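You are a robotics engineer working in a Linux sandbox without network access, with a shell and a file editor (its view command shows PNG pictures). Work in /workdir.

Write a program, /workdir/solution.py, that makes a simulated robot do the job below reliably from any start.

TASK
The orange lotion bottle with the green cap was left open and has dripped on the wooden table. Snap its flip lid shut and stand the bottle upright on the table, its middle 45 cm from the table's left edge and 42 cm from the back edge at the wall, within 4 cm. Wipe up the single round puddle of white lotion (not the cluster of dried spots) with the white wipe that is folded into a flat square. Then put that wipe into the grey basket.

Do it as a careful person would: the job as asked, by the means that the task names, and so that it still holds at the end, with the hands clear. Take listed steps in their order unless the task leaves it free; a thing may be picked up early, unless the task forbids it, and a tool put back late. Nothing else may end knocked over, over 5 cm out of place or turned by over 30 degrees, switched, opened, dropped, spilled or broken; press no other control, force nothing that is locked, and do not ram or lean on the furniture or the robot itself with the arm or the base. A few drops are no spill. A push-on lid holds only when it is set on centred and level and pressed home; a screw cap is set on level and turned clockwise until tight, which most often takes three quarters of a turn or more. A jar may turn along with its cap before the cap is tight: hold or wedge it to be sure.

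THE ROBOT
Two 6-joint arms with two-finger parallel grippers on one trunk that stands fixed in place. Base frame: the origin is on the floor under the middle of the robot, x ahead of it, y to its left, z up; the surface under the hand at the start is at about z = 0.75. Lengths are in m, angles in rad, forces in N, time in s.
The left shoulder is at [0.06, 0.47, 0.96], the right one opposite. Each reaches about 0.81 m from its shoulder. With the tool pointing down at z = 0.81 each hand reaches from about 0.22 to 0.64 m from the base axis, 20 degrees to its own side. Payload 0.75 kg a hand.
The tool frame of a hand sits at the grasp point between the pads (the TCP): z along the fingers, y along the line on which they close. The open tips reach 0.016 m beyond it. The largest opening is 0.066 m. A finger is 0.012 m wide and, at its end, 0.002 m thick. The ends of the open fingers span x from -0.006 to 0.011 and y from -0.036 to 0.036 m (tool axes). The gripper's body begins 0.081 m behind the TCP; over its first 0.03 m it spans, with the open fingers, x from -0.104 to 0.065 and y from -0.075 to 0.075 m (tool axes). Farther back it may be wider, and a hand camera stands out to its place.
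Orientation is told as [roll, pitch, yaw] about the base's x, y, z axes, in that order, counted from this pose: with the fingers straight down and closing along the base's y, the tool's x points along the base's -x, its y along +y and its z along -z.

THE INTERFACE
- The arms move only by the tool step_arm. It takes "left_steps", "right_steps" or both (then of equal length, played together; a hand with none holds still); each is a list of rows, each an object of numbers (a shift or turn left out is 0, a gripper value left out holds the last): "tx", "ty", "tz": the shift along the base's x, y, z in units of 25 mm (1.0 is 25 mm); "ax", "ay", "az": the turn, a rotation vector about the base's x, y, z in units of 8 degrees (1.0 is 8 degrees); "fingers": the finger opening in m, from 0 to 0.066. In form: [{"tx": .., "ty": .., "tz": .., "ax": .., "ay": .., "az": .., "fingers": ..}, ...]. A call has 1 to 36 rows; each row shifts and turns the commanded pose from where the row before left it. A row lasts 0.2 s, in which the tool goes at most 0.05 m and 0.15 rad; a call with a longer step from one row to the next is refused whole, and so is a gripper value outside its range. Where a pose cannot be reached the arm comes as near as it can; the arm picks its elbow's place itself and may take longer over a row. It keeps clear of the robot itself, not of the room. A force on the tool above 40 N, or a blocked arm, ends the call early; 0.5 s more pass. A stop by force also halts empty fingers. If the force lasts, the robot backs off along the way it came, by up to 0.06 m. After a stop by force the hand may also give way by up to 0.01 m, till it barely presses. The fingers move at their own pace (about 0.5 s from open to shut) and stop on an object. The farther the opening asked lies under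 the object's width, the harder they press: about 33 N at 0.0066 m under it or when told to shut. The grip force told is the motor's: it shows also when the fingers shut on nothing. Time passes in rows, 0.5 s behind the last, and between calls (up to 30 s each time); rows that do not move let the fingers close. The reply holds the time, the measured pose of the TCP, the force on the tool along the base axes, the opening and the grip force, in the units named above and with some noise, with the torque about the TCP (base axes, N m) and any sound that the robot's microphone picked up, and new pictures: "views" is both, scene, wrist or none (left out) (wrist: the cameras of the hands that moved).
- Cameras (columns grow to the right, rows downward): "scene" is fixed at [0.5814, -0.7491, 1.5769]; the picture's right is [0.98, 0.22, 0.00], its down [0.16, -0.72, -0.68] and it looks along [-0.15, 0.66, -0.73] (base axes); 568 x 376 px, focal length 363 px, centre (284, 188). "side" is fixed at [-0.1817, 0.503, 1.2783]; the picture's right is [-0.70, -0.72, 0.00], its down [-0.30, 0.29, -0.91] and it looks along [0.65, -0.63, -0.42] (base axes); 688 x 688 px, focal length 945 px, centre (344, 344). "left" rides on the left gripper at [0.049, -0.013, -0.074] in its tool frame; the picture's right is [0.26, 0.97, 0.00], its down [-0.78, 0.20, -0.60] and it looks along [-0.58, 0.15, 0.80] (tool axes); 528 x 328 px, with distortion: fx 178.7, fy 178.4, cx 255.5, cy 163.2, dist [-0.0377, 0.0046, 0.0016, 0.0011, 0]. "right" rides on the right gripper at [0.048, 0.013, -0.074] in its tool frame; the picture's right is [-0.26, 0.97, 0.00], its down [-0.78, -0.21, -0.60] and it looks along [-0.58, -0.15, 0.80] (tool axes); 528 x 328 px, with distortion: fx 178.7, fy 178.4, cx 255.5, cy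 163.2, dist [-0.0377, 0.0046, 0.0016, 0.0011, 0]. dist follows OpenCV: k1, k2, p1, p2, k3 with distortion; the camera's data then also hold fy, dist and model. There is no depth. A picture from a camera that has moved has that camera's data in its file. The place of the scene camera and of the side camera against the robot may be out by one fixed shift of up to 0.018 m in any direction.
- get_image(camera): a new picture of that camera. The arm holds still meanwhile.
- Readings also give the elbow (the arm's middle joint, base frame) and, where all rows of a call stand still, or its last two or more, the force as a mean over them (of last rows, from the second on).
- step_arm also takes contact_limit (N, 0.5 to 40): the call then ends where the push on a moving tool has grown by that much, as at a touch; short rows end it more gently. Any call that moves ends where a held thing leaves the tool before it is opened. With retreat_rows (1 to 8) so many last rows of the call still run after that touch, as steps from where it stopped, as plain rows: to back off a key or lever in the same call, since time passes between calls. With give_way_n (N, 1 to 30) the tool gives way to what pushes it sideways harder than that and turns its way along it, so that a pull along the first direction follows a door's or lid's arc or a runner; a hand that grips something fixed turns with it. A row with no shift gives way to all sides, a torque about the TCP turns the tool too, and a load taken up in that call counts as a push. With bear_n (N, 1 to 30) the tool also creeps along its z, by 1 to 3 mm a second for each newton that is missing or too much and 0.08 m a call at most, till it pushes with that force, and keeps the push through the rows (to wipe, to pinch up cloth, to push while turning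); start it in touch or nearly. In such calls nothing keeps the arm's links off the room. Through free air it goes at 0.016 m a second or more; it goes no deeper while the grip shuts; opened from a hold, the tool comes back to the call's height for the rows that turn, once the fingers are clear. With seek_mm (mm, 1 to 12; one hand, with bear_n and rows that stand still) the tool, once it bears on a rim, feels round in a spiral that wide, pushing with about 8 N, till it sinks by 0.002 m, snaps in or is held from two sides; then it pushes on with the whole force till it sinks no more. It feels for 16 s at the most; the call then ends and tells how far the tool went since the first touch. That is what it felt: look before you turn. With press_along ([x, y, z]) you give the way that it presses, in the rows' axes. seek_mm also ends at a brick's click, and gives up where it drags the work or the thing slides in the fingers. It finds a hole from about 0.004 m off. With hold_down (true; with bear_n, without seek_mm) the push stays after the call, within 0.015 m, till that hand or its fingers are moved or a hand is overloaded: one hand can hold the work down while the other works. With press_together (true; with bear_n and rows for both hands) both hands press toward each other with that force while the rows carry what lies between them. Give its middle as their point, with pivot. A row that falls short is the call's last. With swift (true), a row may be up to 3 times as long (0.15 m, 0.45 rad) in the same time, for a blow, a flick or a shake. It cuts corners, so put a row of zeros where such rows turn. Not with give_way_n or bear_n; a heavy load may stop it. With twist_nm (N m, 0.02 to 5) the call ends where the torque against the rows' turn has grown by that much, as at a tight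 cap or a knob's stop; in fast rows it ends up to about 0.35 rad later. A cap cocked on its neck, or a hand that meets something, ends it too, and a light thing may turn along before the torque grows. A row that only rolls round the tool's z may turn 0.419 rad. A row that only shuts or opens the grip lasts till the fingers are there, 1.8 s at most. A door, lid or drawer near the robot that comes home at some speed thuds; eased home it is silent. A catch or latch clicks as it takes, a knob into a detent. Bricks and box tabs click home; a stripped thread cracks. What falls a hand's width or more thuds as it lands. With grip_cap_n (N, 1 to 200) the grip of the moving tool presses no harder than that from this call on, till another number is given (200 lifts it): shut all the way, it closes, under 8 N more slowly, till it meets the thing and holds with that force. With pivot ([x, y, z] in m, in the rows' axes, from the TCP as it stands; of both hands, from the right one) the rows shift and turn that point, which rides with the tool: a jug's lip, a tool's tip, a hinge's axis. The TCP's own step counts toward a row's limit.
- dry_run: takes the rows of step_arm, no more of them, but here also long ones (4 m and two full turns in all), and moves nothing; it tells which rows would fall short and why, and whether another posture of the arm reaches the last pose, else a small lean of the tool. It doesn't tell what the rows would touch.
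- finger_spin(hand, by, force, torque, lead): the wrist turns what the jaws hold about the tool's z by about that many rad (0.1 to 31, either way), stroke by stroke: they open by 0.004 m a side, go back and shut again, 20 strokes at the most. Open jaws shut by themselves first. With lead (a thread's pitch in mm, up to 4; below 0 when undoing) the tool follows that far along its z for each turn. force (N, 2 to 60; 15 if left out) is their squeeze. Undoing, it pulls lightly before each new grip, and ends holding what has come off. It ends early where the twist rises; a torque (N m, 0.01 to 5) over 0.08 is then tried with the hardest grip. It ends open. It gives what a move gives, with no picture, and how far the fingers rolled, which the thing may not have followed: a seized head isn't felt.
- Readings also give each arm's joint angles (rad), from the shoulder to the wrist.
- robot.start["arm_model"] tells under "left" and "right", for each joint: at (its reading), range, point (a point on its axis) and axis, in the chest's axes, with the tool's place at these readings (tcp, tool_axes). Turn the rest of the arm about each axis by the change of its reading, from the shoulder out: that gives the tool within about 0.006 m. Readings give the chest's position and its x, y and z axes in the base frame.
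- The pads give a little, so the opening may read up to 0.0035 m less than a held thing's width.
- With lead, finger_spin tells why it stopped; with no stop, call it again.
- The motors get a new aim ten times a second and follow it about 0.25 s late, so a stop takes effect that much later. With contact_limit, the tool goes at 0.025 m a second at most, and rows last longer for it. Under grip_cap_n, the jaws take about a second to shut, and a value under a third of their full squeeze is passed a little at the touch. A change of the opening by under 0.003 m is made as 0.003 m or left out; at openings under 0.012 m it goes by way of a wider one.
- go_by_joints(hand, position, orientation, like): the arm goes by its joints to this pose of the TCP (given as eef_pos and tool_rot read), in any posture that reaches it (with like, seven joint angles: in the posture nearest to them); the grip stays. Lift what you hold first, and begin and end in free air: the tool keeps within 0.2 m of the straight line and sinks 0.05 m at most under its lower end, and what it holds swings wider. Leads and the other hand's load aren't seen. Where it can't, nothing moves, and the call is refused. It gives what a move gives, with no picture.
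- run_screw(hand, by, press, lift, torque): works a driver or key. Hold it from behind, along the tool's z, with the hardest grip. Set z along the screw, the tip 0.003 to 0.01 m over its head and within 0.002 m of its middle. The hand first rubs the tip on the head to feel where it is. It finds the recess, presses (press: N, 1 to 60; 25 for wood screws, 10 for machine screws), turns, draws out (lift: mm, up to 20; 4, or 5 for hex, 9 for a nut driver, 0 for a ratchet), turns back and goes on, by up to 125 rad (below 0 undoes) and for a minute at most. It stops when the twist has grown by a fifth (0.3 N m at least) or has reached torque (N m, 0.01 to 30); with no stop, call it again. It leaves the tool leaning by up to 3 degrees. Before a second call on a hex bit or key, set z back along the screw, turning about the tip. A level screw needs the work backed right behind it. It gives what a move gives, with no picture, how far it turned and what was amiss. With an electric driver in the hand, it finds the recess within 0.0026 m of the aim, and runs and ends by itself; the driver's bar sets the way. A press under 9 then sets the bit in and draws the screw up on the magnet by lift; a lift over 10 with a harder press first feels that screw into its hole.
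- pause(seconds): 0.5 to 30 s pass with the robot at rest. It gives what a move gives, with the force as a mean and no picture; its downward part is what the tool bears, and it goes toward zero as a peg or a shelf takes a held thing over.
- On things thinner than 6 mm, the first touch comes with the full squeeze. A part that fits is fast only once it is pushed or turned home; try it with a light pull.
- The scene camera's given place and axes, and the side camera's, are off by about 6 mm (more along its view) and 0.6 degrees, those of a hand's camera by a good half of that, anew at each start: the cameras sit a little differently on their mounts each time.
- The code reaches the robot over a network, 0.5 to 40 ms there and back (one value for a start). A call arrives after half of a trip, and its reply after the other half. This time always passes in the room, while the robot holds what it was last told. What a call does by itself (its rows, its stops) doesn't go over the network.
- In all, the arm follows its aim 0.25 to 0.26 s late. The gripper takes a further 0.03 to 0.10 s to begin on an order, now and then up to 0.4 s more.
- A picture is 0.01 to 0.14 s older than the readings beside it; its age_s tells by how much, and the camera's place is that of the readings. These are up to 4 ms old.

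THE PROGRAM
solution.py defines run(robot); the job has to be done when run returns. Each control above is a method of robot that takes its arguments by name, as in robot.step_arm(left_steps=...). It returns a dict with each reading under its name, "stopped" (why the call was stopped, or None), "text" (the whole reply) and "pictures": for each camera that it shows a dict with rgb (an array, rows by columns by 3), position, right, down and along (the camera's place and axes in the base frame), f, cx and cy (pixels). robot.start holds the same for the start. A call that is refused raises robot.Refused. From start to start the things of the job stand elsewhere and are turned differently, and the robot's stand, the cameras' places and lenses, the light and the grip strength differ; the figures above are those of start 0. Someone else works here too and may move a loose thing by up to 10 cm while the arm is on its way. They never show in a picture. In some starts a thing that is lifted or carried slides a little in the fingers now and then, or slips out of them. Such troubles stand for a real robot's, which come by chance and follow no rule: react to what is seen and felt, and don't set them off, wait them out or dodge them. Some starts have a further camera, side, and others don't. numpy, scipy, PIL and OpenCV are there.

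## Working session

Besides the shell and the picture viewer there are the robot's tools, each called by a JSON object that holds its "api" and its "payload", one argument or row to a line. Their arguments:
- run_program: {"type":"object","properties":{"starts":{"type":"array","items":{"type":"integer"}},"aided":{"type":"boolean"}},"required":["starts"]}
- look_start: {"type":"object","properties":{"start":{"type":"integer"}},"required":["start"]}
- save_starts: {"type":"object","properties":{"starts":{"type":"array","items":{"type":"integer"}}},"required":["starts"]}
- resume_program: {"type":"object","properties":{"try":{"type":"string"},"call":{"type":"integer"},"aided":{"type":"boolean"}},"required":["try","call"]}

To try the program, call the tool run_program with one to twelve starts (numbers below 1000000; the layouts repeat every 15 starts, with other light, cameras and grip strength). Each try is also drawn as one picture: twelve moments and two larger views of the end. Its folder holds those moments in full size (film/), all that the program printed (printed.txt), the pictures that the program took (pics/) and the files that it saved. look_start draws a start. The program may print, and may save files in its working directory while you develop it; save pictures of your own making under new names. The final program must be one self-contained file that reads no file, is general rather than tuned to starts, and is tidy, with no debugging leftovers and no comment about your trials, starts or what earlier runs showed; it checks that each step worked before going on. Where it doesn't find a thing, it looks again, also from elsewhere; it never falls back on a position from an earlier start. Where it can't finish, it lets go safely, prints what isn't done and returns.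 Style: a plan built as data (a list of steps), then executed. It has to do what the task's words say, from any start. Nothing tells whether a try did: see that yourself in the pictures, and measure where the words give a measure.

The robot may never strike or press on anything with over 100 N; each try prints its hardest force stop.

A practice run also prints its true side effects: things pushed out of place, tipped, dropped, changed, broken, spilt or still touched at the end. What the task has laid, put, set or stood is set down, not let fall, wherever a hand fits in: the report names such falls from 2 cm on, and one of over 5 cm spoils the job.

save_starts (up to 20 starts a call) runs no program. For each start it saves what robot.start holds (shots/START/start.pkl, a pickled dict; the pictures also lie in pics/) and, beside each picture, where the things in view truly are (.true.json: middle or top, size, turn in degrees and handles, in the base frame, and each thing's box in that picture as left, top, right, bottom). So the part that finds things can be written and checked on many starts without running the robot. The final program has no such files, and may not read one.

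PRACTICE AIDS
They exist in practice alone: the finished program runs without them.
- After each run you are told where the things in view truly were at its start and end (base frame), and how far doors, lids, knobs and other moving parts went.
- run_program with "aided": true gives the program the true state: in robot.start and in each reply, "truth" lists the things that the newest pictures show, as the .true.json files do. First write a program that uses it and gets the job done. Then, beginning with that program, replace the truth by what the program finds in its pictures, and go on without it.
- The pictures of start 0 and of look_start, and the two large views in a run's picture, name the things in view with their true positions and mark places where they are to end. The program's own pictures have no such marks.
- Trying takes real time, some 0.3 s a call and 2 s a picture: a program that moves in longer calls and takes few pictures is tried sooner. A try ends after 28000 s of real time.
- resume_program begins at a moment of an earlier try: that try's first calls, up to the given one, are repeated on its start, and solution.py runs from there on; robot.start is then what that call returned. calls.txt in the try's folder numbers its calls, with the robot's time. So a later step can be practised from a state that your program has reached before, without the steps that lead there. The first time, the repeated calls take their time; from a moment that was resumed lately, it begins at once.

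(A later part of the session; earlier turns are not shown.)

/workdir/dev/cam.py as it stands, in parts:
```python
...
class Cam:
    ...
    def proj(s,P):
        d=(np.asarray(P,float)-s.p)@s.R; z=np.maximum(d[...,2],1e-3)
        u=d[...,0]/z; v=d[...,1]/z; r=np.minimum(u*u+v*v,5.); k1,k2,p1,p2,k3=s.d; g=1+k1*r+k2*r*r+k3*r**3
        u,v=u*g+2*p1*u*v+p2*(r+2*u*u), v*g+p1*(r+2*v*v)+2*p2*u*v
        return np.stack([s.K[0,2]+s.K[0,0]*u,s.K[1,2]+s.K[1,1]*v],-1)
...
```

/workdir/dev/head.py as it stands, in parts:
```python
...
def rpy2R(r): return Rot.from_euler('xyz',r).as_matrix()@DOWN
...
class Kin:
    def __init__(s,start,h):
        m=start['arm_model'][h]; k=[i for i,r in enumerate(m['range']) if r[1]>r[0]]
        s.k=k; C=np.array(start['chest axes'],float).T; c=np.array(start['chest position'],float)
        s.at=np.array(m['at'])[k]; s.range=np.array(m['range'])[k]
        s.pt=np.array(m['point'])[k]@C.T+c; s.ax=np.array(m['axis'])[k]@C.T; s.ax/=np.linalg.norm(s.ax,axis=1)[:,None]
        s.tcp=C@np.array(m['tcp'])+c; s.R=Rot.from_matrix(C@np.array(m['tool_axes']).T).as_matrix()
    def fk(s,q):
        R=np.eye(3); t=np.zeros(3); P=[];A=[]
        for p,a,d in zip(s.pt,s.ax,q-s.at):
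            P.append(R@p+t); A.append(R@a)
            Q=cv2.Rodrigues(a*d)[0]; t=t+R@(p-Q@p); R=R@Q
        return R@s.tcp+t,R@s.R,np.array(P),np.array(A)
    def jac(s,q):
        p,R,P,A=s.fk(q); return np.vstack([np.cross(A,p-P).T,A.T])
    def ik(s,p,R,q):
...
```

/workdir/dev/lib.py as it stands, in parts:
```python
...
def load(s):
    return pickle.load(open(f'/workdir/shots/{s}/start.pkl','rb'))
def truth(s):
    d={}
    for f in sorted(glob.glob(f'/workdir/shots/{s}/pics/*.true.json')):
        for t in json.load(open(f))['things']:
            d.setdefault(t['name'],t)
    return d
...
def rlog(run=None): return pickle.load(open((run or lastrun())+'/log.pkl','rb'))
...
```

View /workdir/view/a.png

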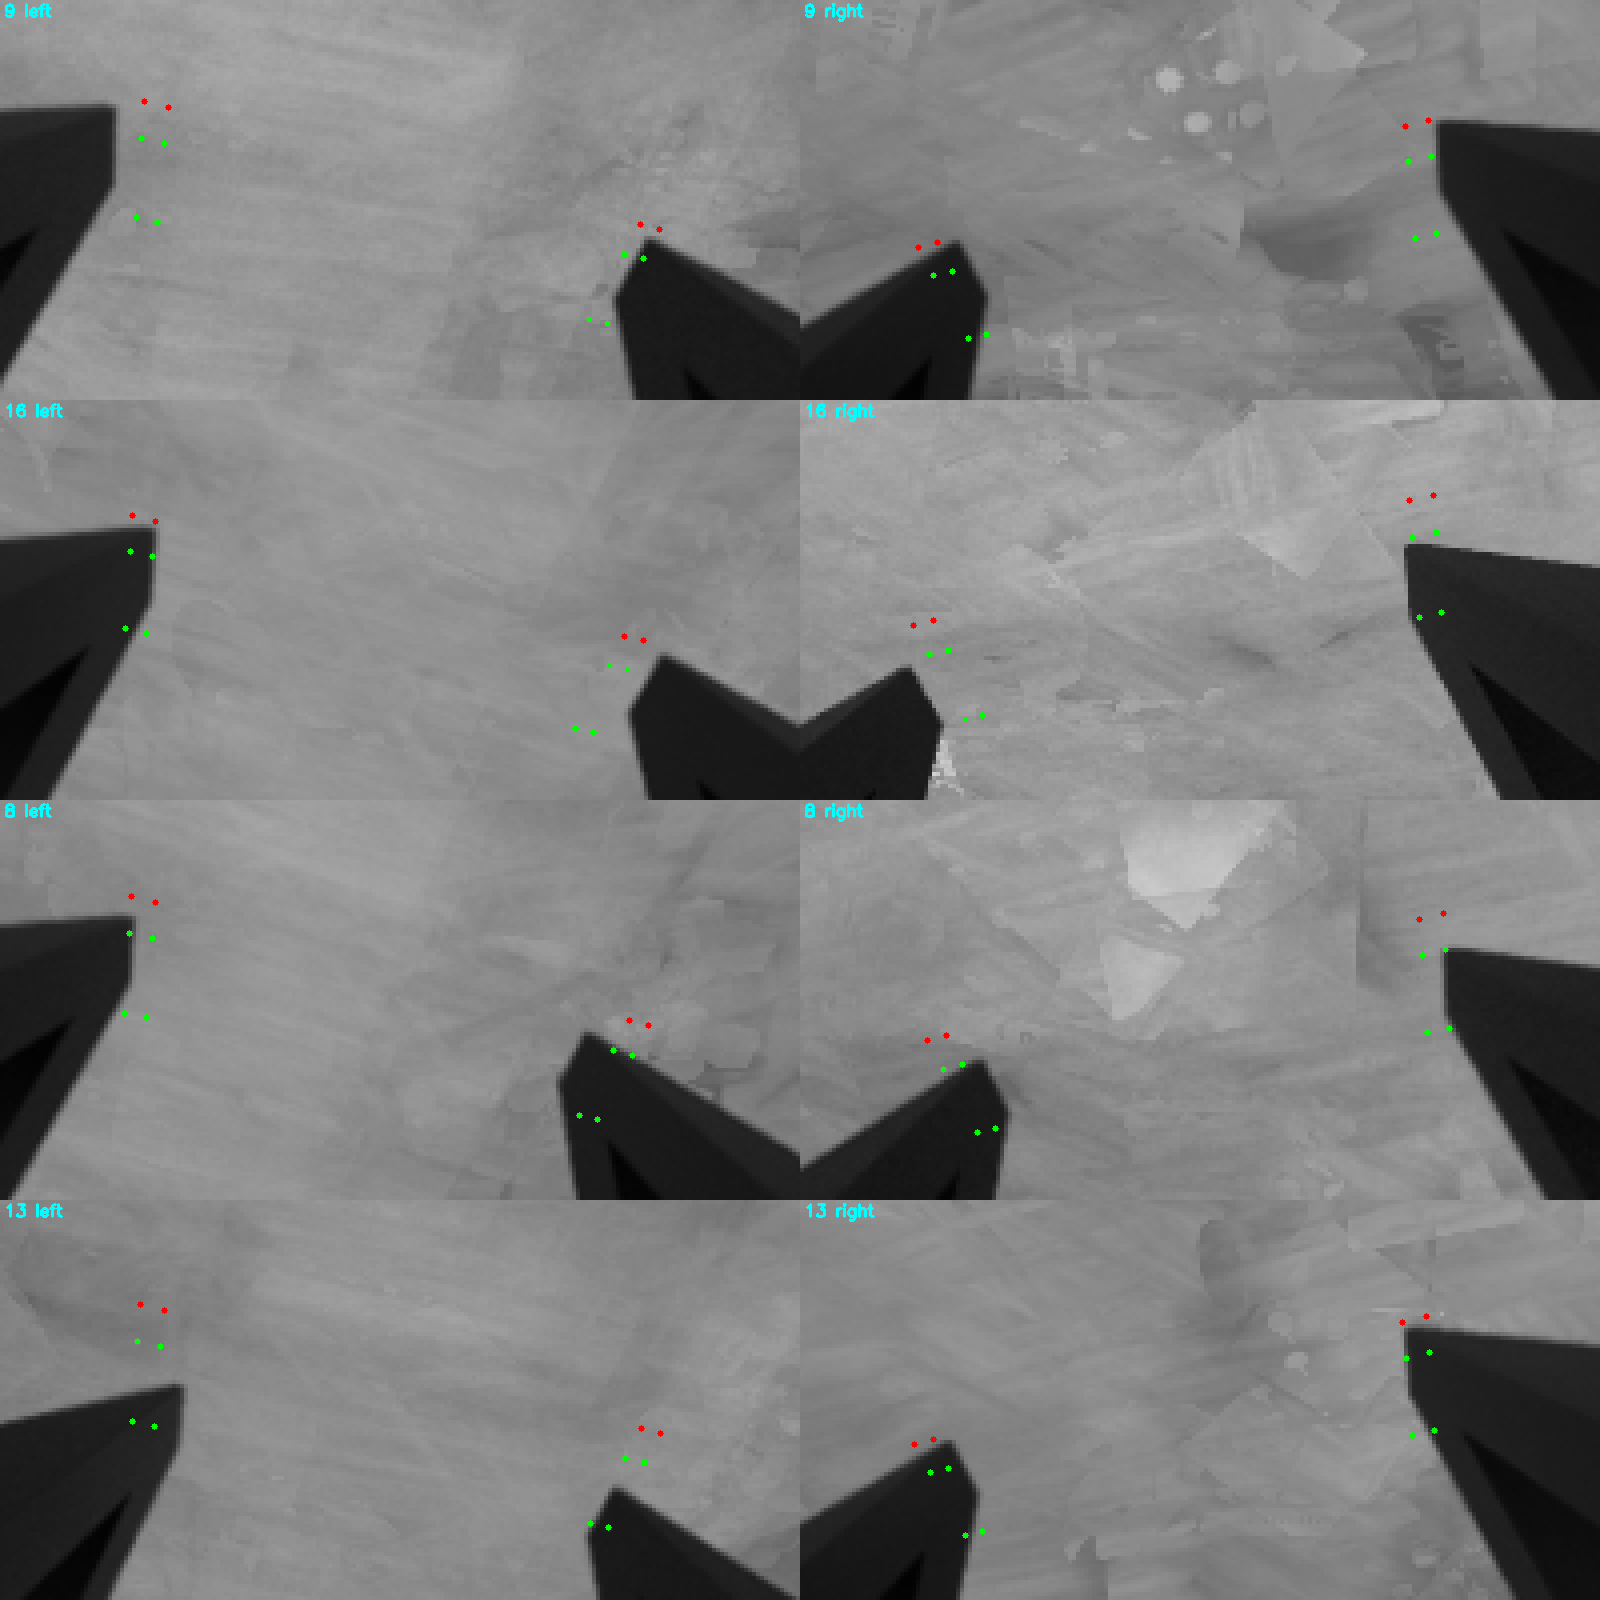

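```bash
cd /workdir/dev; cat > c8.py <<'E'
from lib import *
from cam import *
from scipy.optimize import least_squares
exec(open('head.py').read())
np.set_printoptions(precision=1,suppress=True,linewidth=200)
def tips(ims,h):
    m=np.max([cv2.GaussianBlur(i.max(-1).astype(np.float32),(0,0),0.6) for i in ims],0)
    m=cv2.resize(m,None,fx=4,fy=4,interpolation=cv2.INTER_LINEAR)
    dark=(m<85).astype(np.uint8); dark[:280]=0
    n,lab=cv2.connectedComponents(dark); out=[]
    for side,sl in((1,np.s_[:,520:680]),(-1,np.s_[:,1440:1600])):
        ids=lab[sl]; k=np.bincount(ids[ids>0]).argmax(); v,u=np.nonzero(lab==k)
        keep=side*(u-1056)<0; u,v=u[keep],v[keep]
        near=(side==1)==(h=='left'); d=side*u*(1 if near else 0.25)-v
        j=d>d.max()-1; out.append([(u[j].mean()+.5)/4-.5,(v[j].mean()+.5)/4-.5])
    return np.array(out)
for s in(9,16,8,13):
    O=[o for o in pickle.load(open(f'reg{s}.pkl','rb')) if o['ncc']>0.7]; L=rlog(f'../runs/006_start{s}'); st=L[0]
    K={h:Kin(st,h) for h in('left','right')}
    sp=np.array(st['pictures']['scene']['position'])
    def model(z,o):
        b=6+(0 if o['h']=='left' else 12); k=K[o['h']]; q=np.array(o['q'])[k.k]
        J=k.jac(q); d=J@z[b:b+6]; Rt=rpy2R(o['rot'])
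        w=d[3:]+Rt@z[b+6:b+9]; t=d[:3]+np.cross(d[3:],o['p0']-o['piv'])+Rt@z[b+9:b+12]
        return w+z[:3], t+z[3:6]+np.cross(z[:3],o['p0']-sp)
    def res(z,pr=True):
        r=[]
        for o in O:
            w,t=model(z,o); r.append(np.r_[np.degrees(w-o['x'][:3])/0.3,(t-(o['p']-o['p0']))/0.002])
        if not pr: return np.array(r)*[.3,.3,.3,2,2,2]
        sg=np.r_[[0.008]*3,[0.012]*3,([0.05]*6+[0.005]*3+[0.01]*3)*2]
        return np.r_[np.concatenate(r),z/sg]
    o=least_squares(res,np.zeros(30),loss='soft_l1',x_scale=0.01); z=o.x
    for h,b in(('left',6),('right',18)):
        uv=tips([r['pictures'][h]['rgb'] for r in L[1:] if h in r['pictures']],h)
        C=Cam(st['pictures'][h]); Rt=rpy2R(st[h+'_tool_rot']); p=np.array(st[h+'_eef_pos'])
        P=p+np.array([[0.006,-0.033,0.016],[0.006,0.033,0.016]])@Rt.T
        t=least_squares(lambda t:(C.proj(P-Rt@t)-uv).ravel(),np.zeros(3),x_scale=0.001)
        print(s,h,'fit',z[b+9:b+12]*1000,'tips',t.x*1000,'res',t.fun,'dq',np.degrees(z[b:b+6]))
    r=res(z,False); print('  rms',np.sqrt((r**2).mean(0)),'max',np.abs(r).max(0),'scene',z[3:6]*1000)
E
python c8.py
```

```text
9 left fit [-6.6  1.6  8.3] tips [-7.8  3.8 11.4] res [-0.   0.1  0.  -0.2] dq [ 0.2  0.6 -0.1 -2.6  3.1 -2.1]
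9 right fit [-0.9 -0.8 -2.9] tips [-5.1 -3.8  2.3] res [ 0.   0.1 -0.  -0.1] dq [ 0.6  0.4 -0.4  1.5 -0.9  1. ]
  rms [0.1 0.1 0.1 1.5 1.6 0.9] max [0.2 0.2 0.2 3.7 3.9 2.1] scene [ 12.5 -16.8  -2.5]
16 left fit [-2.8 -1.4  5.8] tips [-7.6 -1.7  9.3] res [-0.   0.2  0.  -0.2] dq [-1.   0.6 -0.2  2.8 -2.   2.1]
16 right fit [-1.3  4.4  3.5] tips [-2.5  2.5  8.1] res [-0. -0.  0.  0.] dq [ 1.   1.1 -1.1 -3.1 -0.2  1.5]
  rms [0.2 0.2 0.1 1.2 1.5 1.2] max [0.4 0.6 0.3 2.3 3.8 3.9] scene [-16.6 -20.7   3.2]
8 left fit [ 3.4  3.5 -5.3] tips [-0.4  3.6 -2.8] res [-0.1  0.6  0.2 -0.6] dq [-0.8 -0.4 -0.3  1.3  2.   4.2]
8 right fit [ 2.8 -1.7 -0.7] tips [ 0.1 -3.1  0.3] res [ 0.  0. -0. -0.] dq [ 0.9  0.1 -0.5 -0.4 -1.1 -3.3]
  rms [0.5 0.9 0.3 6.1 4.9 2.4] max [ 1.8  3.8  0.6 25.5 19.5  6.3] scene [23.9 17.1 -6.7]
13 left fit [10.2 -4.5 -6. ] tips [ 6.7 -2.4 -2.6] res [-0.   0.1  0.  -0.1] dq [-0.1 -0.5  0.4  0.1  0.8 -0.7]
13 right fit [ 2.2 -0.2 -5.9] tips [-2.9 -1.1 -1.8] res [ 0.  0. -0. -0.] dq [ 0.2 -0.5  0.3  0.7 -0.4 -0.4]
  rms [0.4 0.4 0.2 2.2 5.2 1.2] max [ 1.5  1.5  0.7  7.8 23.7  2.8] scene [16.  -6.8 -1.4]
```

```bash
cd /workdir/dev; cat > f1.py <<'E'
from lib import *
exec(open('head.py').read())
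np.set_printoptions(precision=2,suppress=True,linewidth=200)
for s in(9,16,8,13):
    L=rlog(f'../runs/006_start{s}'); st=L[0]; K={h:Kin(st,h) for h in('left','right')}
    for h in('left','right'):
        D=[]
        for a,b in zip(L[:-1],L[1:]):
            k=K[h]; q0=np.array(a[h+'_joint angles'])[k.k]; q1=np.array(b[h+'_joint angles'])[k.k]
            qc=k.ik(*b['cmd'][h],q1); qm=k.ik(np.array(b[h+'_eef_pos']),rpy2R(b[h+'_tool_rot']),q1)
            p,R,P,A=k.fk(q1)
            D.append(np.r_[np.degrees(q1-q0),np.degrees(qc-qm),np.linalg.norm((P[4]-P[0])[:2]),np.degrees(q1)])
        D=np.array(D); o=''
        for j in range(6):
            p=D[D[:,j]>0.5,6+j]; m=D[D[:,j]<-0.5,6+j]
            o+=f' | {np.median(m):.2f} {np.median(p):.2f}'
        print(s,h,o)
        if s==9 and h=='left':
            for d in D:
                if np.abs(d[:6]).max()>0.05: print('   ',d[:6].round(1),d[6:12],d[12].round(2))
E
python f1.py
```

```text
9 left  | -0.01 0.44 | -0.72 1.23 | -1.29 0.03 | -0.24 -0.97 | -0.37 0.21 | -0.02 0.37
    [0.  0.1 0.  0.  0.  0. ] [-0.03  0.05 -0.06  0.07  0.1  -0.02] 0.4
    [ -7.9 -14.5  20.5  -0.1  -6.1  -8. ] [-0.4  -0.6   0.31  0.06 -0.36 -0.29] 0.32
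    [ -7.6  15.1 -18.9   0.2   2.8  -7.6] [-0.31  1.21 -1.32 -0.04  0.56 -0.31] 0.4
    [-14.2  -3.9   6.6   0.2  -1.2 -14.2] [-0.14 -0.83 -0.01 -0.32 -0.21 -0.25] 0.38
    [  3.  -18.3  19.1   0.1  -1.5   2.9] [ 0.73 -0.99  0.99 -0.38 -0.38  0.75] 0.28
    [ -3.4  43.7 -57.8   0.   13.5  -3.2] [ 0.05  1.23 -2.15 -0.38  1.11 -0.03] 0.49
    [ -0.1   0.9   1.4  -3.1 -21.3  -0.5] [ 0.13  0.1  -0.74 -0.99  0.17  0.38] 0.5
    [ 27.6 -14.2  30.9   3.4   3.5 -16.6] [ 0.6  -1.08 -0.34 -0.8   0.29  0.09] 0.44
    [ -3.5  -3.3   5.3   8.5  -6.2 -50.6] [ 0.29 -1.73  0.61 -0.75 -1.27  0.12] 0.42
    [  8.8   1.2  -3.7 -19.7   5.6 146.4] [-0.19  0.57 -0.56  0.37 -0.22  0.07] 0.43
    [  -6.9  -15.1   25.7   17.8  -38.5 -102. ] [ 0.24 -1.2   0.45 -1.15 -0.85  0.82] 0.34
    [  4.    9.8  -3.    3.6 -22.9  -0.6] [ 0.44  0.94 -1.29 -2.6  -0.33  2.54] 0.38
    [ -1.3  19.7 -24.4   9.3  -4.2  -9.6] [ 0.14  0.72 -1.79 -3.21 -0.2   3.24] 0.48
    [-20.2 -19.6  28.7  38.1  42.6 -78.3] [ 0.19 -2.03  1.11 -0.17 -1.13 -0.81] 0.37
    [ 13.1 -15.9   2.7 -58.   13.8 133.1] [ 0.24  1.47 -1.12 -0.24  0.26  0.31] 0.31
    [ 0.1  0.9  0.9 -0.1 -2.2  0.1] [ 0.17  1.52 -0.08 -0.06 -0.45  0.19] 0.31
    [ 0.2  1.   1.8  0.  -2.8  0.2] [ 0.03  1.54  0.03 -0.17 -0.53  0.09] 0.31
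    [ 0.   0.   0.2 -0.1 -0.2  0. ] [-0.01  1.54 -0.17 -0.06 -0.39  0.02] 0.31
    [ 0.   0.  -0.9  0.   2.4  0. ] [-0.02  0.45 -1.11 -0.09  0.1   0.01] 0.32
    [ 0.   0.  -2.1  0.   2.8  0. ] [ 0.03 -0.3  -1.05 -0.12  0.21  0.07] 0.32
    [ 0.  -0.1 -0.1  0.   0.1  0. ] [ 0.   -0.3  -0.94 -0.05  0.19  0.02] 0.32
    [-1.3  0.5 -2.3  0.1  0.  -1.3] [-0.18  1.58 -1.41 -0.08  0.47 -0.15] 0.32
    [-1.3  2.4 -2.6  0.   0.4 -1.3] [-0.07  1.5  -1.44 -0.16  0.48 -0.02] 0.34
    [ 0.   0.1 -0.2  0.   0.1  0. ] [-0.05  1.44 -1.29 -0.16  0.39 -0.01] 0.34
    [ 0.8 -0.4  1.5  0.   0.1  0.8] [ 0.32 -0.56  0.03 -0.14 -0.05  0.36] 0.33
    [ 1.5 -2.5  2.4  0.  -0.1  1.5] [ 0.32 -0.36  0.14 -0.16 -0.35  0.37] 0.32
    [ 0.  -0.1  0.3  0.   0.   0. ] [ 0.31 -0.23 -0.11 -0.16 -0.24  0.35] 0.32
    [-2.1 -1.4  1.5  0.  -0.2 -2.1] [-0.08 -0.24 -0.06 -0.14 -0.28 -0.04] 0.31
    [-2.4 -1.3  1.3  0.   0.  -2.4] [-0.01 -0.29  0.04 -0.17 -0.31  0.03] 0.31
    [-0.1 -0.1  0.3  0.  -0.1 -0.1] [ 0.12 -0.21 -0.15 -0.22 -0.31  0.18] 0.3
    [ 2.1  0.  -0.5  0.1  0.   2.1] [ 0.5   1.17 -1.16 -0.19 -0.11  0.44] 0.31
    [ 2.3  1.  -1.5  0.  -0.1  2.3] [ 0.45  1.54 -1.11 -0.2   0.02  0.39] 0.31
    [ 0.1  0.1 -0.2  0.   0.   0.1] [ 0.45  1.5  -0.97 -0.24  0.08  0.51] 0.31
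    [-17.5  -7.9  -4.1   0.2  13.6 -17.5] [ 0.26 -0.41 -0.55 -0.48 -0.04  0.29] 0.28
    [-0.2  0.  -0.2  0.   0.1 -0.1] [ 0.47 -0.38 -0.38 -0.48 -0.24  0.38] 0.28
    [0.  0.  0.  0.  0.1 0. ] [ 0.45 -0.38 -0.29 -0.47 -0.28  0.36] 0.28
    [ 0.  -0.1 -0.1  0.   0.   0. ] [ 0.47 -0.31 -0.26 -0.49 -0.26  0.38] 0.28
    [ 0.   0.  -0.1  0.   0.   0. ] [ 0.47 -0.3  -0.17 -0.49 -0.35  0.38] 0.28
    [ 0.  -0.1  0.   0.   0.   0. ] [ 0.46 -0.24 -0.13 -0.47 -0.34  0.37] 0.28
    [ 0.   0.  -0.1  0.   0.   0. ] [ 0.48 -0.17 -0.08 -0.55 -0.32  0.39] 0.28
    [0.  0.  0.  0.  0.1 0. ] [ 0.48 -0.17 -0.02 -0.55 -0.38  0.39] 0.28
    [ 0.  -0.1 -0.1  0.   0.   0. ] [ 0.47 -0.13 -0.02 -0.54 -0.37  0.38] 0.28
9 right  | 0.02 0.09 | -1.26 0.99 | -0.56 -0.21 | -0.78 -1.42 | -0.51 0.01 | 0.04 0.34
16 left  | 0.36 0.68 | -0.97 1.39 | -0.56 0.64 | -0.71 -1.17 | -0.99 -0.11 | 0.39 0.90
16 right  | 0.15 0.31 | -1.17 0.88 | -0.55 -0.28 | -1.18 -1.06 | -0.72 -0.22 | 0.32 0.36
8 left  | -0.44 -0.27 | -1.22 0.50 | -0.11 0.66 | 0.52 1.11 | -0.65 -0.63 | -0.52 -0.35
8 right  | -0.21 0.29 | -1.24 0.88 | -0.77 -0.22 | -0.18 -0.94 | -0.39 0.25 | -0.09 0.38
13 left  | 0.15 0.50 | -0.53 1.19 | -1.19 -0.20 | -0.46 -1.00 | -0.65 0.41 | 0.37 0.78
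13 right  | 0.16 0.19 | -0.99 1.35 | -0.56 0.17 | -0.76 -1.21 | -0.65 -0.47 | 0.14 0.35
```

```bash
cd /workdir/dev; cat > p1_core.py <<'E'
"""Shut the lotion bottle, stand it at its place, wipe up the puddle and put the wipe away.

The job is the list PLAN at the end of this file. Lengths are in m, and all places are in the
base frame. The arms' readings are some degrees off, so the program first matches the wood grain
in the hand cameras against the scene camera, and learns from that where the hands truly are.
"""
from dataclasses import dataclass

import cv2
import numpy as np
from scipy import ndimage
from scipy.optimize import least_squares, minimize
from scipy.spatial.transform import Rotation

HANDS = ("left", "right")
TABLE = 0.75                    # height of the table top
UP = np.array([0.0, 0.0, 1.0])
DOWN = np.diag([-1.0, 1.0, -1.0])   # tool axes with the fingers straight down
OPEN = 0.066                    # widest opening of the fingers
TIP = 0.016                     # the finger ends reach this far beyond the TCP
TIP_CORNERS = np.array([[0.0075, -0.0345, TIP], [0.0075, 0.0345, TIP]])  # open, camera side
JOINT_PLAY = np.radians([0.15, 0.85, 0.5, 0.05, 0.3, 0.1])  # lead that friction takes up


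class Trouble(Exception):
    """A step did not work out."""


# ---------------------------------------------------------------- geometry

def turn(vector):
    """Rotation matrix of a rotation vector."""
    return cv2.Rodrigues(np.asarray(vector, float))[0]


def turn_between(start, end):
    """Rotation vector, in base axes, that takes one orientation to another."""
    return Rotation.from_matrix(end @ start.T).as_rotvec()


def heading(yaw):
    return np.array([np.cos(yaw), np.sin(yaw), 0.0])


def bearing(vector):
    return float(np.arctan2(vector[1], vector[0]))


def wrap(angle):
    return (angle + np.pi) % (2 * np.pi) - np.pi


def aim(yaw, tilt):
    """Tool axes for fingers that lean from straight down toward yaw and close level."""
    return turn(UP * yaw) @ turn([0.0, -tilt, 0.0]) @ DOWN


def at_height(point, z):
    return np.array([point[0], point[1], z])


def gap(a, b):
    """Distance between two places as seen from above."""
    return float(np.hypot(a[0] - b[0], a[1] - b[1]))


def between(poses, stride, swing):
    """The poses along a chain of straight moves, at most a stride and a swing apart."""
    for (p0, r0), (p1, r1) in zip(poses, poses[1:]):
        spin = turn_between(r0, r1)
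        count = int(np.ceil(max(np.linalg.norm(p1 - p0) / stride,
                                np.linalg.norm(spin) / swing, 1)))
        for part in np.arange(1, count + 1) / count:
            yield p0 + (p1 - p0) * part, turn(spin * part) @ r0


class Arm:
    """Kinematics of one arm, with what has been learned about its errors."""

    def __init__(self, start, hand):
        model = start["arm_model"][hand]
        chest, origin = np.array(start["chest axes"], float).T, start["chest position"]
        self.hand = hand
        self.used = [i for i, (low, high) in enumerate(model["range"]) if high > low]
        self.rest = np.array(model["at"])[self.used]
        self.limits = np.array(model["range"])[self.used].T
        self.points = np.array(model["point"])[self.used] @ chest.T + origin
        axes = np.array(model["axis"])[self.used] @ chest.T
        self.axes = axes / np.linalg.norm(axes, axis=1, keepdims=True)
        self.tcp = chest @ model["tcp"] + origin
        self.tool = Rotation.from_matrix(chest @ np.array(model["tool_axes"]).T).as_matrix()
        self.shoulder = self.points[1]
        self.joints = self.read(start)
        self.offsets = np.zeros(6)  # true joint angles less their readings
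        self.lead = np.zeros(6)     # how far the command runs ahead of the readings

    def read(self, reply):
        return np.array(reply[self.hand + "_joint angles"])[self.used]

    def chain(self, joints):
        """The TCP, the tool axes, and a point on and the way of each joint's axis."""
        rotation, shift, points, axes = np.eye(3), np.zeros(3), [], []
        for point, axis, angle in zip(self.points, self.axes, joints - self.rest):
            points.append(rotation @ point + shift)
            axes.append(rotation @ axis)
            step = turn(axis * angle)
            shift = shift + rotation @ (point - step @ point)
            rotation = rotation @ step
        return rotation @ self.tcp + shift, rotation @ self.tool, np.array(points), np.array(axes)

    def pose(self, joints=None):
        """True pose of the TCP at these readings (the present ones if left out)."""
        return self.chain((self.joints if joints is None else joints) + self.offsets)[:2]

    def solve(self, place, axes, joints):
        """Readings near the given ones that bring the TCP truly to a pose, or None."""
        for _ in range(40):
            now, now_axes, points, ways = self.chain(joints + self.offsets)
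            miss = np.r_[place - now, 0.2 * cv2.Rodrigues(axes @ now_axes.T)[0].ravel()]
            if np.linalg.norm(miss) < 1e-4:
                return joints
            slope = np.vstack([np.cross(ways, now - points).T, 0.2 * ways.T])
            step = slope.T @ np.linalg.solve(slope @ slope.T + 2e-5 * np.eye(6), miss)
            joints = np.clip(joints + step * min(1.0, 0.4 / np.abs(step).max()), *self.limits)
        return None

    def posture(self, place, axes):
        """Readings for a pose with the elbow up and the wrist unflipped, or None."""
        waist = wrap(bearing(place - self.shoulder) - bearing(self.tcp - self.shoulder))
        seed = self.rest + np.r_[waist * self.axes[0][2], np.zeros(5)]
        *_, (_, start_axes) = between([self.pose(seed), self.pose(seed)], 1.0, 1.0)
        for pose in between([(self.pose(seed)[0], start_axes), (place, axes)], 0.3, 0.6):
            found = self.solve(*pose, seed)
            seed = seed if found is None else found
        return found

    def stretch(self, joints):
        """Distance from the shoulder to the wrist."""
        return float(np.linalg.norm(self.chain(joints)[2][4] - self.shoulder))


# ---------------------------------------------------------------- pictures

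class Picture:
    """A camera picture, the camera's pose, and colours freed of the camera's colour cast."""

    WOOD = 0.39     # redness, log(red / green), to which the wood is normalised

    def __init__(self, camera, data, joints=None):
        self.camera, self.joints, self.rgb = camera, joints, data["rgb"]
        self.told_place = np.array(data["position"], float)
        axes = np.array([data["right"], data["down"], data["along"]], float).T
        self.told_axes = Rotation.from_matrix(axes).as_matrix()
        self.place, self.axes = self.told_place, self.told_axes
        self.lens = np.array([[data["f"], 0, data["cx"]],
                              [0, data.get("fy", data["f"]), data["cy"]], [0, 0, 1.0]])
        self.warp = np.array(data.get("dist", np.zeros(5)), float)
        logs = np.log(cv2.GaussianBlur(self.rgb.astype(np.float32), (0, 0), 0.7) + 8)
        red, self.yellow = logs[..., 0] - logs[..., 1], logs[..., 1] - logs[..., 2]
        woody = (red > 0.2) & (red < 0.58) & (self.yellow > 0.6)
        self.red = red + (self.WOOD - np.median(red[woody]) if woody.sum() > 300 else 0.0)
        self.light = np.exp(logs[..., 1]) - 8
        wood = ((np.abs(self.red - self.WOOD) < 0.09) & (self.yellow > 0.5)).astype(np.uint8)
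        for operation in (cv2.MORPH_OPEN, cv2.MORPH_CLOSE):
            wood = cv2.morphologyEx(wood, operation, np.ones((3, 3)))
        self.wood = wood

    def pixels(self, points):
        """Columns and rows of points; far outside the picture for those behind the camera."""
        local = (np.asarray(points, float) - self.place) @ self.axes
        depth = np.maximum(local[..., 2], 1e-3)
        u, v = local[..., 0] / depth, local[..., 1] / depth
        square = np.minimum(u * u + v * v, 5.0)
        k1, k2, p1, p2, k3 = self.warp
        bend = 1 + square * (k1 + square * (k2 + square * k3))
        u, v = (u * bend + np.clip(2 * p1 * u * v + p2 * (square + 2 * u * u), -0.1, 0.1),
                v * bend + np.clip(p1 * (square + 2 * v * v) + 2 * p2 * u * v, -0.1, 0.1))
        return np.stack([u, v], -1) * np.diag(self.lens)[:2] + self.lens[:2, 2]

    def rays(self, pixels):
        """Lines of sight of pixels, in the camera's axes."""
        flat = cv2.undistortPointsIter(np.asarray(pixels, float).reshape(-1, 1, 2), self.lens,
                                       self.warp, None, None, (3, 20, 1e-6)).reshape(-1, 2)
        return np.c_[flat, np.ones(len(flat))]

    def points(self, pixels, z=TABLE):
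        """Where the lines of sight of pixels meet the level z."""
        return land(self.rays(pixels), self.place, self.axes, z)

    def sample(self, layer, points):
        """Values of a layer of this picture at points; 0 outside the picture."""
        return look_up(layer, self.pixels(points))


def land(rays, place, axes, z=TABLE):
    ways = rays @ axes.T
    return place + ways * ((z - place[2]) / np.minimum(ways[:, 2], -1e-3))[:, None]


def look_up(layer, pixels):
    return ndimage.map_coordinates(layer, [pixels[..., 1], pixels[..., 0]], np.float32, order=1)


class TopView:
    """A grid over the table as seen from above: x runs along the rows' index, y across."""

    def __init__(self, low, high, cell, z=TABLE):
        self.low, self.cell = np.array(low, float), cell
        x, y = np.meshgrid(*(np.arange(a, b, cell) for a, b in zip(low, high)), indexing="ij")
        self.points = np.stack([x, y, np.full_like(x, z)], -1)

    def pixels(self, points):
        return ((points[..., :2] - self.low) / self.cell)[..., ::-1]

    def places(self, pixels):
        return np.asarray(pixels, float)[..., ::-1] * self.cell + self.low


# ---------------------------------------------------------------- calibration

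GRAIN_VIEW = TopView((0.15, -0.8), (1.05, 0.65), 0.002)


def grain(picture):
    """The wood's grain as seen from above, and where the picture shows it."""
    pixels = picture.pixels(GRAIN_VIEW.points)
    inside = cv2.erode(picture.wood, np.ones((5, 5)), borderValue=0)
    reach = ((GRAIN_VIEW.points - picture.place) ** 2).sum(-1)
    sharp = reach < 0.009 * picture.lens[0, 0] * (picture.place[2] - TABLE)
    seen = ((look_up(inside, pixels) > 0.99) & sharp).astype(np.float32)
    shade = look_up(np.log(picture.rgb[..., :2].sum(-1) + 16.0), pixels) * seen
    fine, coarse = (cv2.GaussianBlur(shade, (0, 0), size)
                    / np.maximum(cv2.GaussianBlur(seen, (0, 0), size), 1e-3) for size in (0.8, 4))
    detail = (fine - coarse) * seen
    spread = 4.5 * np.median(np.abs(detail[seen > 0])) if seen.any() else 1.0
    return (3 * np.tanh(detail / spread)).astype(np.float32), seen


def nudge(picture, change):
    """The camera's pose after a turn (first three numbers) and a shift (last three)."""
    return picture.place + change[3:], turn(change[:3]) @ picture.axes


def match_roughly(picture, reference, span, random):
    """Searches for the camera pose at which the picture's grain falls on the reference."""
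    size, roam = 24, 40
    detail, seen = grain(picture)
    padded = np.pad(reference, roam)
    centres, fits = [], []
    for i in range(0, seen.shape[0] - size, size):
        for j in range(0, seen.shape[1] - size, size):
            if seen[i:i + size, j:j + size].mean() > 0.5:
                fit = cv2.matchTemplate(padded[i:i + size + 2 * roam, j:j + size + 2 * roam],
                                        detail[i:i + size, j:j + size], cv2.TM_CCORR)
                fits.append(np.pad(fit[1:-1, 1:-1], 1))
                centres.append(GRAIN_VIEW.points[i + size // 2, j + size // 2])
    if len(fits) < 8:
        return
    exact, centres = np.array(fits), np.array(centres)
    soft = ndimage.gaussian_filter(ndimage.maximum_filter(exact, (1, 3, 3)), (0, 0.8, 0.8))

    def score(changes, maps):
        ways = (centres - picture.place) @ Rotation.from_rotvec(changes[:, :3]).inv().as_matrix()
        places = (picture.place + changes[:, 3:])[:, None]
        reach = (TABLE - places[..., 2:]) / np.minimum(ways[..., 2:], -1e-3)
        cells = (places + ways * reach - centres)[..., :2] / GRAIN_VIEW.cell
        cells = np.clip(np.rint(cells) + roam, 0, 2 * roam).astype(int)
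        return maps[np.arange(len(centres)), cells[..., 0], cells[..., 1]].sum(1)

    changes = random.uniform(-1, 1, (20000, 6)) * span
    scores = score(changes, soft)
    stride = np.r_[np.radians([1, 1, 1]), 0.006, 0.008, 0.006]
    for keep, scale, maps in ((400, 1, soft), (200, 0.6, soft), (100, 0.4, soft),
                              (50, 0.25, exact), (20, 0.15, exact)):
        steps = random.normal(size=(keep, 40, 6)) * stride * scale
        steps[:, 0] = 0
        steps[..., 3:5] += steps[..., 1::-1] * [0.9, -0.9] * (picture.place[2] - TABLE)
        changes = changes[np.argsort(-scores)[:keep], None] + steps
        scores = score(changes.reshape(-1, 6), maps).reshape(keep, -1)
        changes, scores = changes[np.arange(keep), scores.argmax(1)], scores.max(1)
    picture.place, picture.axes = nudge(picture, changes[scores.argmax()])


def match_finely(picture, reference, covered):
    """Refines the camera's pose on the grain. Gives the correlation and the matched points."""
    slopes = np.gradient(reference)[::-1]
    for _ in range(2):
        detail, seen = grain(picture)
        both = (seen * covered)[::2, ::2] > 0
        if both.sum() < 1500:
            return 0.0, None
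        rays = (GRAIN_VIEW.points[::2, ::2][both] - picture.place) @ picture.axes
        own = detail[::2, ::2][both]
        for _ in range(10):
            cells = GRAIN_VIEW.pixels(land(rays, picture.place, picture.axes))
            other = look_up(reference, cells)
            slope = np.stack([look_up(layer, cells) for layer in slopes], -1)
            moved = [GRAIN_VIEW.pixels(land(rays, *nudge(picture, 1e-4 * way)))
                     for way in np.eye(6)]
            effect = (1e4 * (np.array(moved) - cells) * slope).sum(-1).T
            miss = own * (own @ other) / (own @ own) - other
            change = np.linalg.lstsq(effect, miss, rcond=None)[0]
            picture.place, picture.axes = nudge(picture, 1.6 * change)
    agreement = own @ other / max(np.linalg.norm(own) * np.linalg.norm(other), 1e-6)
    return float(agreement), land(rays, picture.place, picture.axes)


def find_finger_corners(pictures):
    """Pixels of the open fingers' end corners: they stay dark in all of a hand's pictures."""
    bright = np.max([cv2.GaussianBlur(p.rgb.max(-1).astype(np.float32), (0, 0), 0.6)
                     for p in pictures], 0)
    dark = cv2.resize(bright, None, fx=4, fy=4) < 0.55 * np.median(bright[:100])
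    labels = ndimage.label(dark)[0]
    corners, width = [], dark.shape[1]
    for side, strip in ((1, labels[400:, width // 4:width // 3]),
                        (-1, labels[400:, -width // 3:-width // 4])):
        if not strip.any():
            return None
        rows, columns = np.nonzero(labels == np.bincount(strip[strip > 0]).argmax())
        near = (side == 1) == (pictures[0].camera == "left")
        reach = side * columns * (1.0 if near else 0.25) - rows
        reach[side * (columns - width / 2) > 0] = -np.inf
        end = reach > reach.max() - 1
        corners.append((np.array([columns[end].mean(), rows[end].mean()]) + 0.5) / 4 - 0.5)
    return np.array(corners)


class Calibration:
    """The errors of the scene camera, of the joint readings and of the hand cameras' mounts."""

    HAND_SPREAD = [0.02] * 3 + [0.06] * 3 + [0.006] * 3 + [0.007] * 3
    SPREAD = np.array([0.008] * 3 + [0.013] * 3 + HAND_SPREAD * 2)

    def __init__(self, arms, start):
        self.arms, self.errors = arms, np.zeros(30)
        self.random = np.random.default_rng(0)
        self.mounts, self.corners, self.ties, self.pictures = {}, {}, {}, []
        self.scene = Picture("scene", start["pictures"]["scene"])
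        for hand, arm in arms.items():
            picture, (place, axes) = Picture(hand, start["pictures"][hand]), arm.pose()
            self.mounts[hand] = (picture.place - place) @ axes, axes.T @ picture.axes

    def part(self, errors, hand):
        return errors[6:18] if hand == "left" else errors[18:]

    def mount(self, errors, hand):
        own, (place, axes) = self.part(errors, hand), self.mounts[hand]
        return place + own[9:], turn(own[6:9]) @ axes

    def camera_pose(self, errors, picture):
        if picture.camera == "scene":
            return picture.told_place + errors[3:6], turn(errors[:3]) @ picture.told_axes
        joints = picture.joints + self.part(errors, picture.camera)[:6]
        place, axes = self.arms[picture.camera].chain(joints)[:2]
        mount_place, mount_axes = self.mount(errors, picture.camera)
        return place + axes @ mount_place, axes @ mount_axes

    def correct(self, picture):
        picture.place, picture.axes = self.camera_pose(self.errors, picture)
        return picture

    def tie_misses(self, errors, picture):
        own_rays, scene_rays = self.ties[picture]
        own = land(own_rays, *self.camera_pose(errors, picture))
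        return (own - land(scene_rays, *self.camera_pose(errors, self.scene)))[:, :2]

    def fit(self):
        def misses(errors):
            parts = [errors / self.SPREAD]
            parts += [self.tie_misses(errors, picture) / 0.002 for picture in self.ties]
            for hand, rays in self.corners.items():
                place, axes = self.mount(errors, hand)
                local = (TIP_CORNERS - place) @ axes
                parts.append((local / local[:, 2:] - rays)[:, :2] / 0.002)
            return np.concatenate([part.ravel() for part in parts])

        self.errors = least_squares(misses, self.errors, loss="soft_l1", x_scale=0.01,
                                    max_nfev=15).x
        for hand, arm in self.arms.items():
            arm.offsets = self.part(self.errors, hand)[:6]
        for picture in self.pictures:
            self.correct(picture)

    def tie(self, picture, reference, covered, spans):
        """Ties a hand's picture to the scene camera, searching ever wider till it matches."""
        best = 0.0
        self.ties.pop(picture, None)
        for span in spans:
            self.correct(picture)
            for share in (1.0, 0.3) if span else ():
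                match_roughly(picture, reference, span * share * np.repeat([0.12, 0.035], 3),
                              self.random)
            agreement, points = match_finely(picture, reference, covered)
            if agreement > max(best, 0.55):
                best, points = agreement, self.random.choice(points, 16)
                self.ties[picture] = [(points - p.place) @ p.axes for p in (picture, self.scene)]
            if best > 0.7:
                break
        self.correct(picture)

    def learn(self, pictures):
        """Takes in pictures of the scene camera and of open, empty hands."""
        self.pictures += [self.correct(picture) for picture in pictures]
        wrist = [picture for picture in self.pictures if picture.camera in HANDS]
        for hand in {picture.camera for picture in wrist}:
            own = [picture for picture in wrist if picture.camera == hand]
            corners = find_finger_corners(own)
            if corners is not None:
                self.corners[hand] = own[0].rays(corners)
        for spans in ((1, 1, 1), (0, 0.3)):
            self.correct(self.scene)
            layers = [grain(picture) for picture in self.pictures if picture.camera == "scene"]
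            count = sum(seen for _, seen in layers)
            reference = sum(detail for detail, _ in layers) / np.maximum(count, 1)
            for picture in wrist:
                self.tie(picture, reference, count > 0, spans)
            self.fit()
        for picture in list(self.ties):
            if np.abs(self.tie_misses(self.errors, picture)).mean() > 0.003:
                del self.ties[picture]
        self.fit()

    def matched(self, hand):
        """How many of a hand's pictures agree with what has been learned."""
        return sum(picture.camera == hand for picture in self.ties)
E
cat > c9.py <<'E'
from lib import *
import sys,time
exec(open('p1_core.py').read())
np.set_printoptions(precision=1,suppress=True,linewidth=200)
for s in map(int,sys.argv[1:]):
    L=rlog(f'../runs/006_start{s}'); st=L[0]; arms={h:Arm(st,h) for h in HANDS}; cal=Calibration(arms,st); t=time.time()
    if s==9: print(np.degrees(arms['left'].limits),arms['left'].axes,arms['left'].shoulder*100)
    P=[Picture('scene',L[0]['pictures']['scene']),Picture('scene',L[2]['pictures']['scene'])]
    for i in(0,2,6,9,11,14,35,37,38,41,43):
        for h,c in L[i]['pictures'].items():
            if h in HANDS: P.append(Picture(h,c,arms[h].read(L[i])))
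    cal.learn(P); z=cal.errors
    print(s,f'{time.time()-t:.0f}s','scene',np.degrees(z[:3]),z[3:6]*1000,[cal.matched(h) for h in HANDS],[round(np.abs(cal.tie_misses(z,p)).mean()*1000,1) for p in cal.ties])
    for b in(6,18): print('  dq',np.degrees(z[b:b+6]),'cam',np.degrees(z[b+6:b+9]),z[b+9:b+12]*1000)
    W=[t for t in st['truth'] if t['name']=='folded wet wipe']; c=np.array(W[0]['centre']) if W else np.array(truth(s)['folded wet wipe']['centre'])
    V=TopView(c[:2]-0.06,c[:2]+0.06,0.001,0.755)
    for i in(2,9,11,37,38,39):
        for h,d in L[i]['pictures'].items():
            if h in HANDS or h=='scene':
                p=cal.correct(Picture(h,d,arms[h].read(L[i]) if h in HANDS else None))
                m=(p.sample(p.light,V.points)>100)&(p.sample(p.yellow,V.points)<0.5)
                if m.sum()>4800: print('   ',i,h,m.sum(),(V.points[m].mean(0)-c)[:2]*1000,end='')
    print()
E
export OMP_NUM_THREADS=1; python c9.py 9 16 > /tmp/a.txt & python c9.py 8 13; wait; cat /tmp/a.txt
```

```text
8 16s scene [-0.5  0.8  0.6] [-11.1  -3.4   2.6] [5, 6] [np.float64(0.6), np.float64(0.4), np.float64(0.2), np.float64(0.6), np.float64(0.5), np.float64(0.4), np.float64(0.5), np.float64(0.3), np.float64(0.8), np.float64(0.6), np.float64(0.5)]
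  dq [-1.1  0.1 -0.4  1.3  2.1  3.6] cam [ 0.1 -0.2 -0.2] [ 2.7  2.8 -6.4]
  dq [ 0.7 -0.2  0.8 -0.1 -2.  -3.6] cam [ 0.2 -0.2  0. ] [ 3.5 -2.4 -3.3]
    9 left 6800 [-0.5  2.5]    11 left 6406 [-0.5  2.8]    37 right 6029 [-0.4 -0.8]    38 right 6002 [ 0.7 -0.6]    39 right 5757 [-0.6  0.4]
13 16s scene [ 0.3 -0.1 -0.3] [-8.   1.4  6. ] [6, 6] [np.float64(0.5), np.float64(0.3), np.float64(0.4), np.float64(0.4), np.float64(0.5), np.float64(0.4), np.float64(0.4), np.float64(0.5), np.float64(0.7), np.float64(1.0), np.float64(0.4), np.float64(0.4)]
  dq [-0.1  0.3 -0.2 -0.1  0.8 -1. ] cam [-0.2 -0.1 -0. ] [10.4 -3.5 -5.6]
  dq [ 0.2  0.   0.3  0.8 -1.  -0.4] cam [-0.1 -0.3  0. ] [ 0.6 -1.4 -5.5]
    2 scene 6241 [1.  0.8]    2 left 6068 [0.1 1. ]    9 left 6030 [1.9 0.5]    11 left 5640 [ 1.4 -0.8]    37 right 5867 [-0.9  0.3]    38 right 5759 [ 0.6 -1.3]    39 right 5581 [-1.1  1. ]
[[-175. -104.    2. -175. -105. -175.]
 [ 175.   70.  178.  175.  126.  175.]] [[ 0.   0.  -1. ]
 [ 0.6  0.8  0. ]
 [ 0.6  0.8  0. ]
 [-0.8  0.6 -0. ]
 [ 0.6  0.8  0. ]
 [ 0.  -0.   1. ]] [ 6. 47. 96.]
9 16s scene [-0.1  0.3  1.1] [ 4.6 18.2 18.6] [6, 6] [np.float64(0.3), np.float64(0.7), np.float64(0.7), np.float64(1.0), np.float64(0.7), np.float64(0.6), np.float64(1.2), np.float64(0.9), np.float64(0.6), np.float64(0.3), np.float64(0.2), np.float64(0.4)]
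  dq [-0.5 -0.3  0.6 -2.8  2.9 -2.1] cam [0.  0.3 0. ] [-5.4  3.6  8.1]
  dq [ 0.9  0.4 -0.9  1.2 -0.6  0.5] cam [0.  0.3 0.1] [-2.5 -3.  -2. ]
    2 scene 6167 [-2.3  6.2]    2 left 4836 [ 2.8 16.5]    9 left 6699 [-3.8  8. ]    11 left 6418 [-3.5  7.7]    37 right 5861 [-4.3  8. ]    38 right 6050 [-2.9  6.2]    39 right 5330 [-5.8  7. ]
16 17s scene [ 0.3  0.  -0.1] [ 7.5 15.2  2. ] [6, 6] [np.float64(1.0), np.float64(1.2), np.float64(1.0), np.float64(1.2), np.float64(1.1), np.float64(1.1), np.float64(0.5), np.float64(1.3), np.float64(0.5), np.float64(0.8), np.float64(0.8), np.float64(0.9)]
  dq [-0.8 -1.   1.3  2.9 -2.2  2. ] cam [-0.3  0.4 -0. ] [-5.7 -3.9  7.8]
  dq [ 1.7  0.2  0.3 -3.6 -1.1  2.1] cam [0.4 0.4 0.2] [0.7 3.6 4.2]
    2 scene 6099 [ 1.4 -3.7]    37 right 5793 [-1.  -3.4]    38 right 5790 [ 0.5 -5.7]    39 right 5429 [-1.8 -4.8]
```

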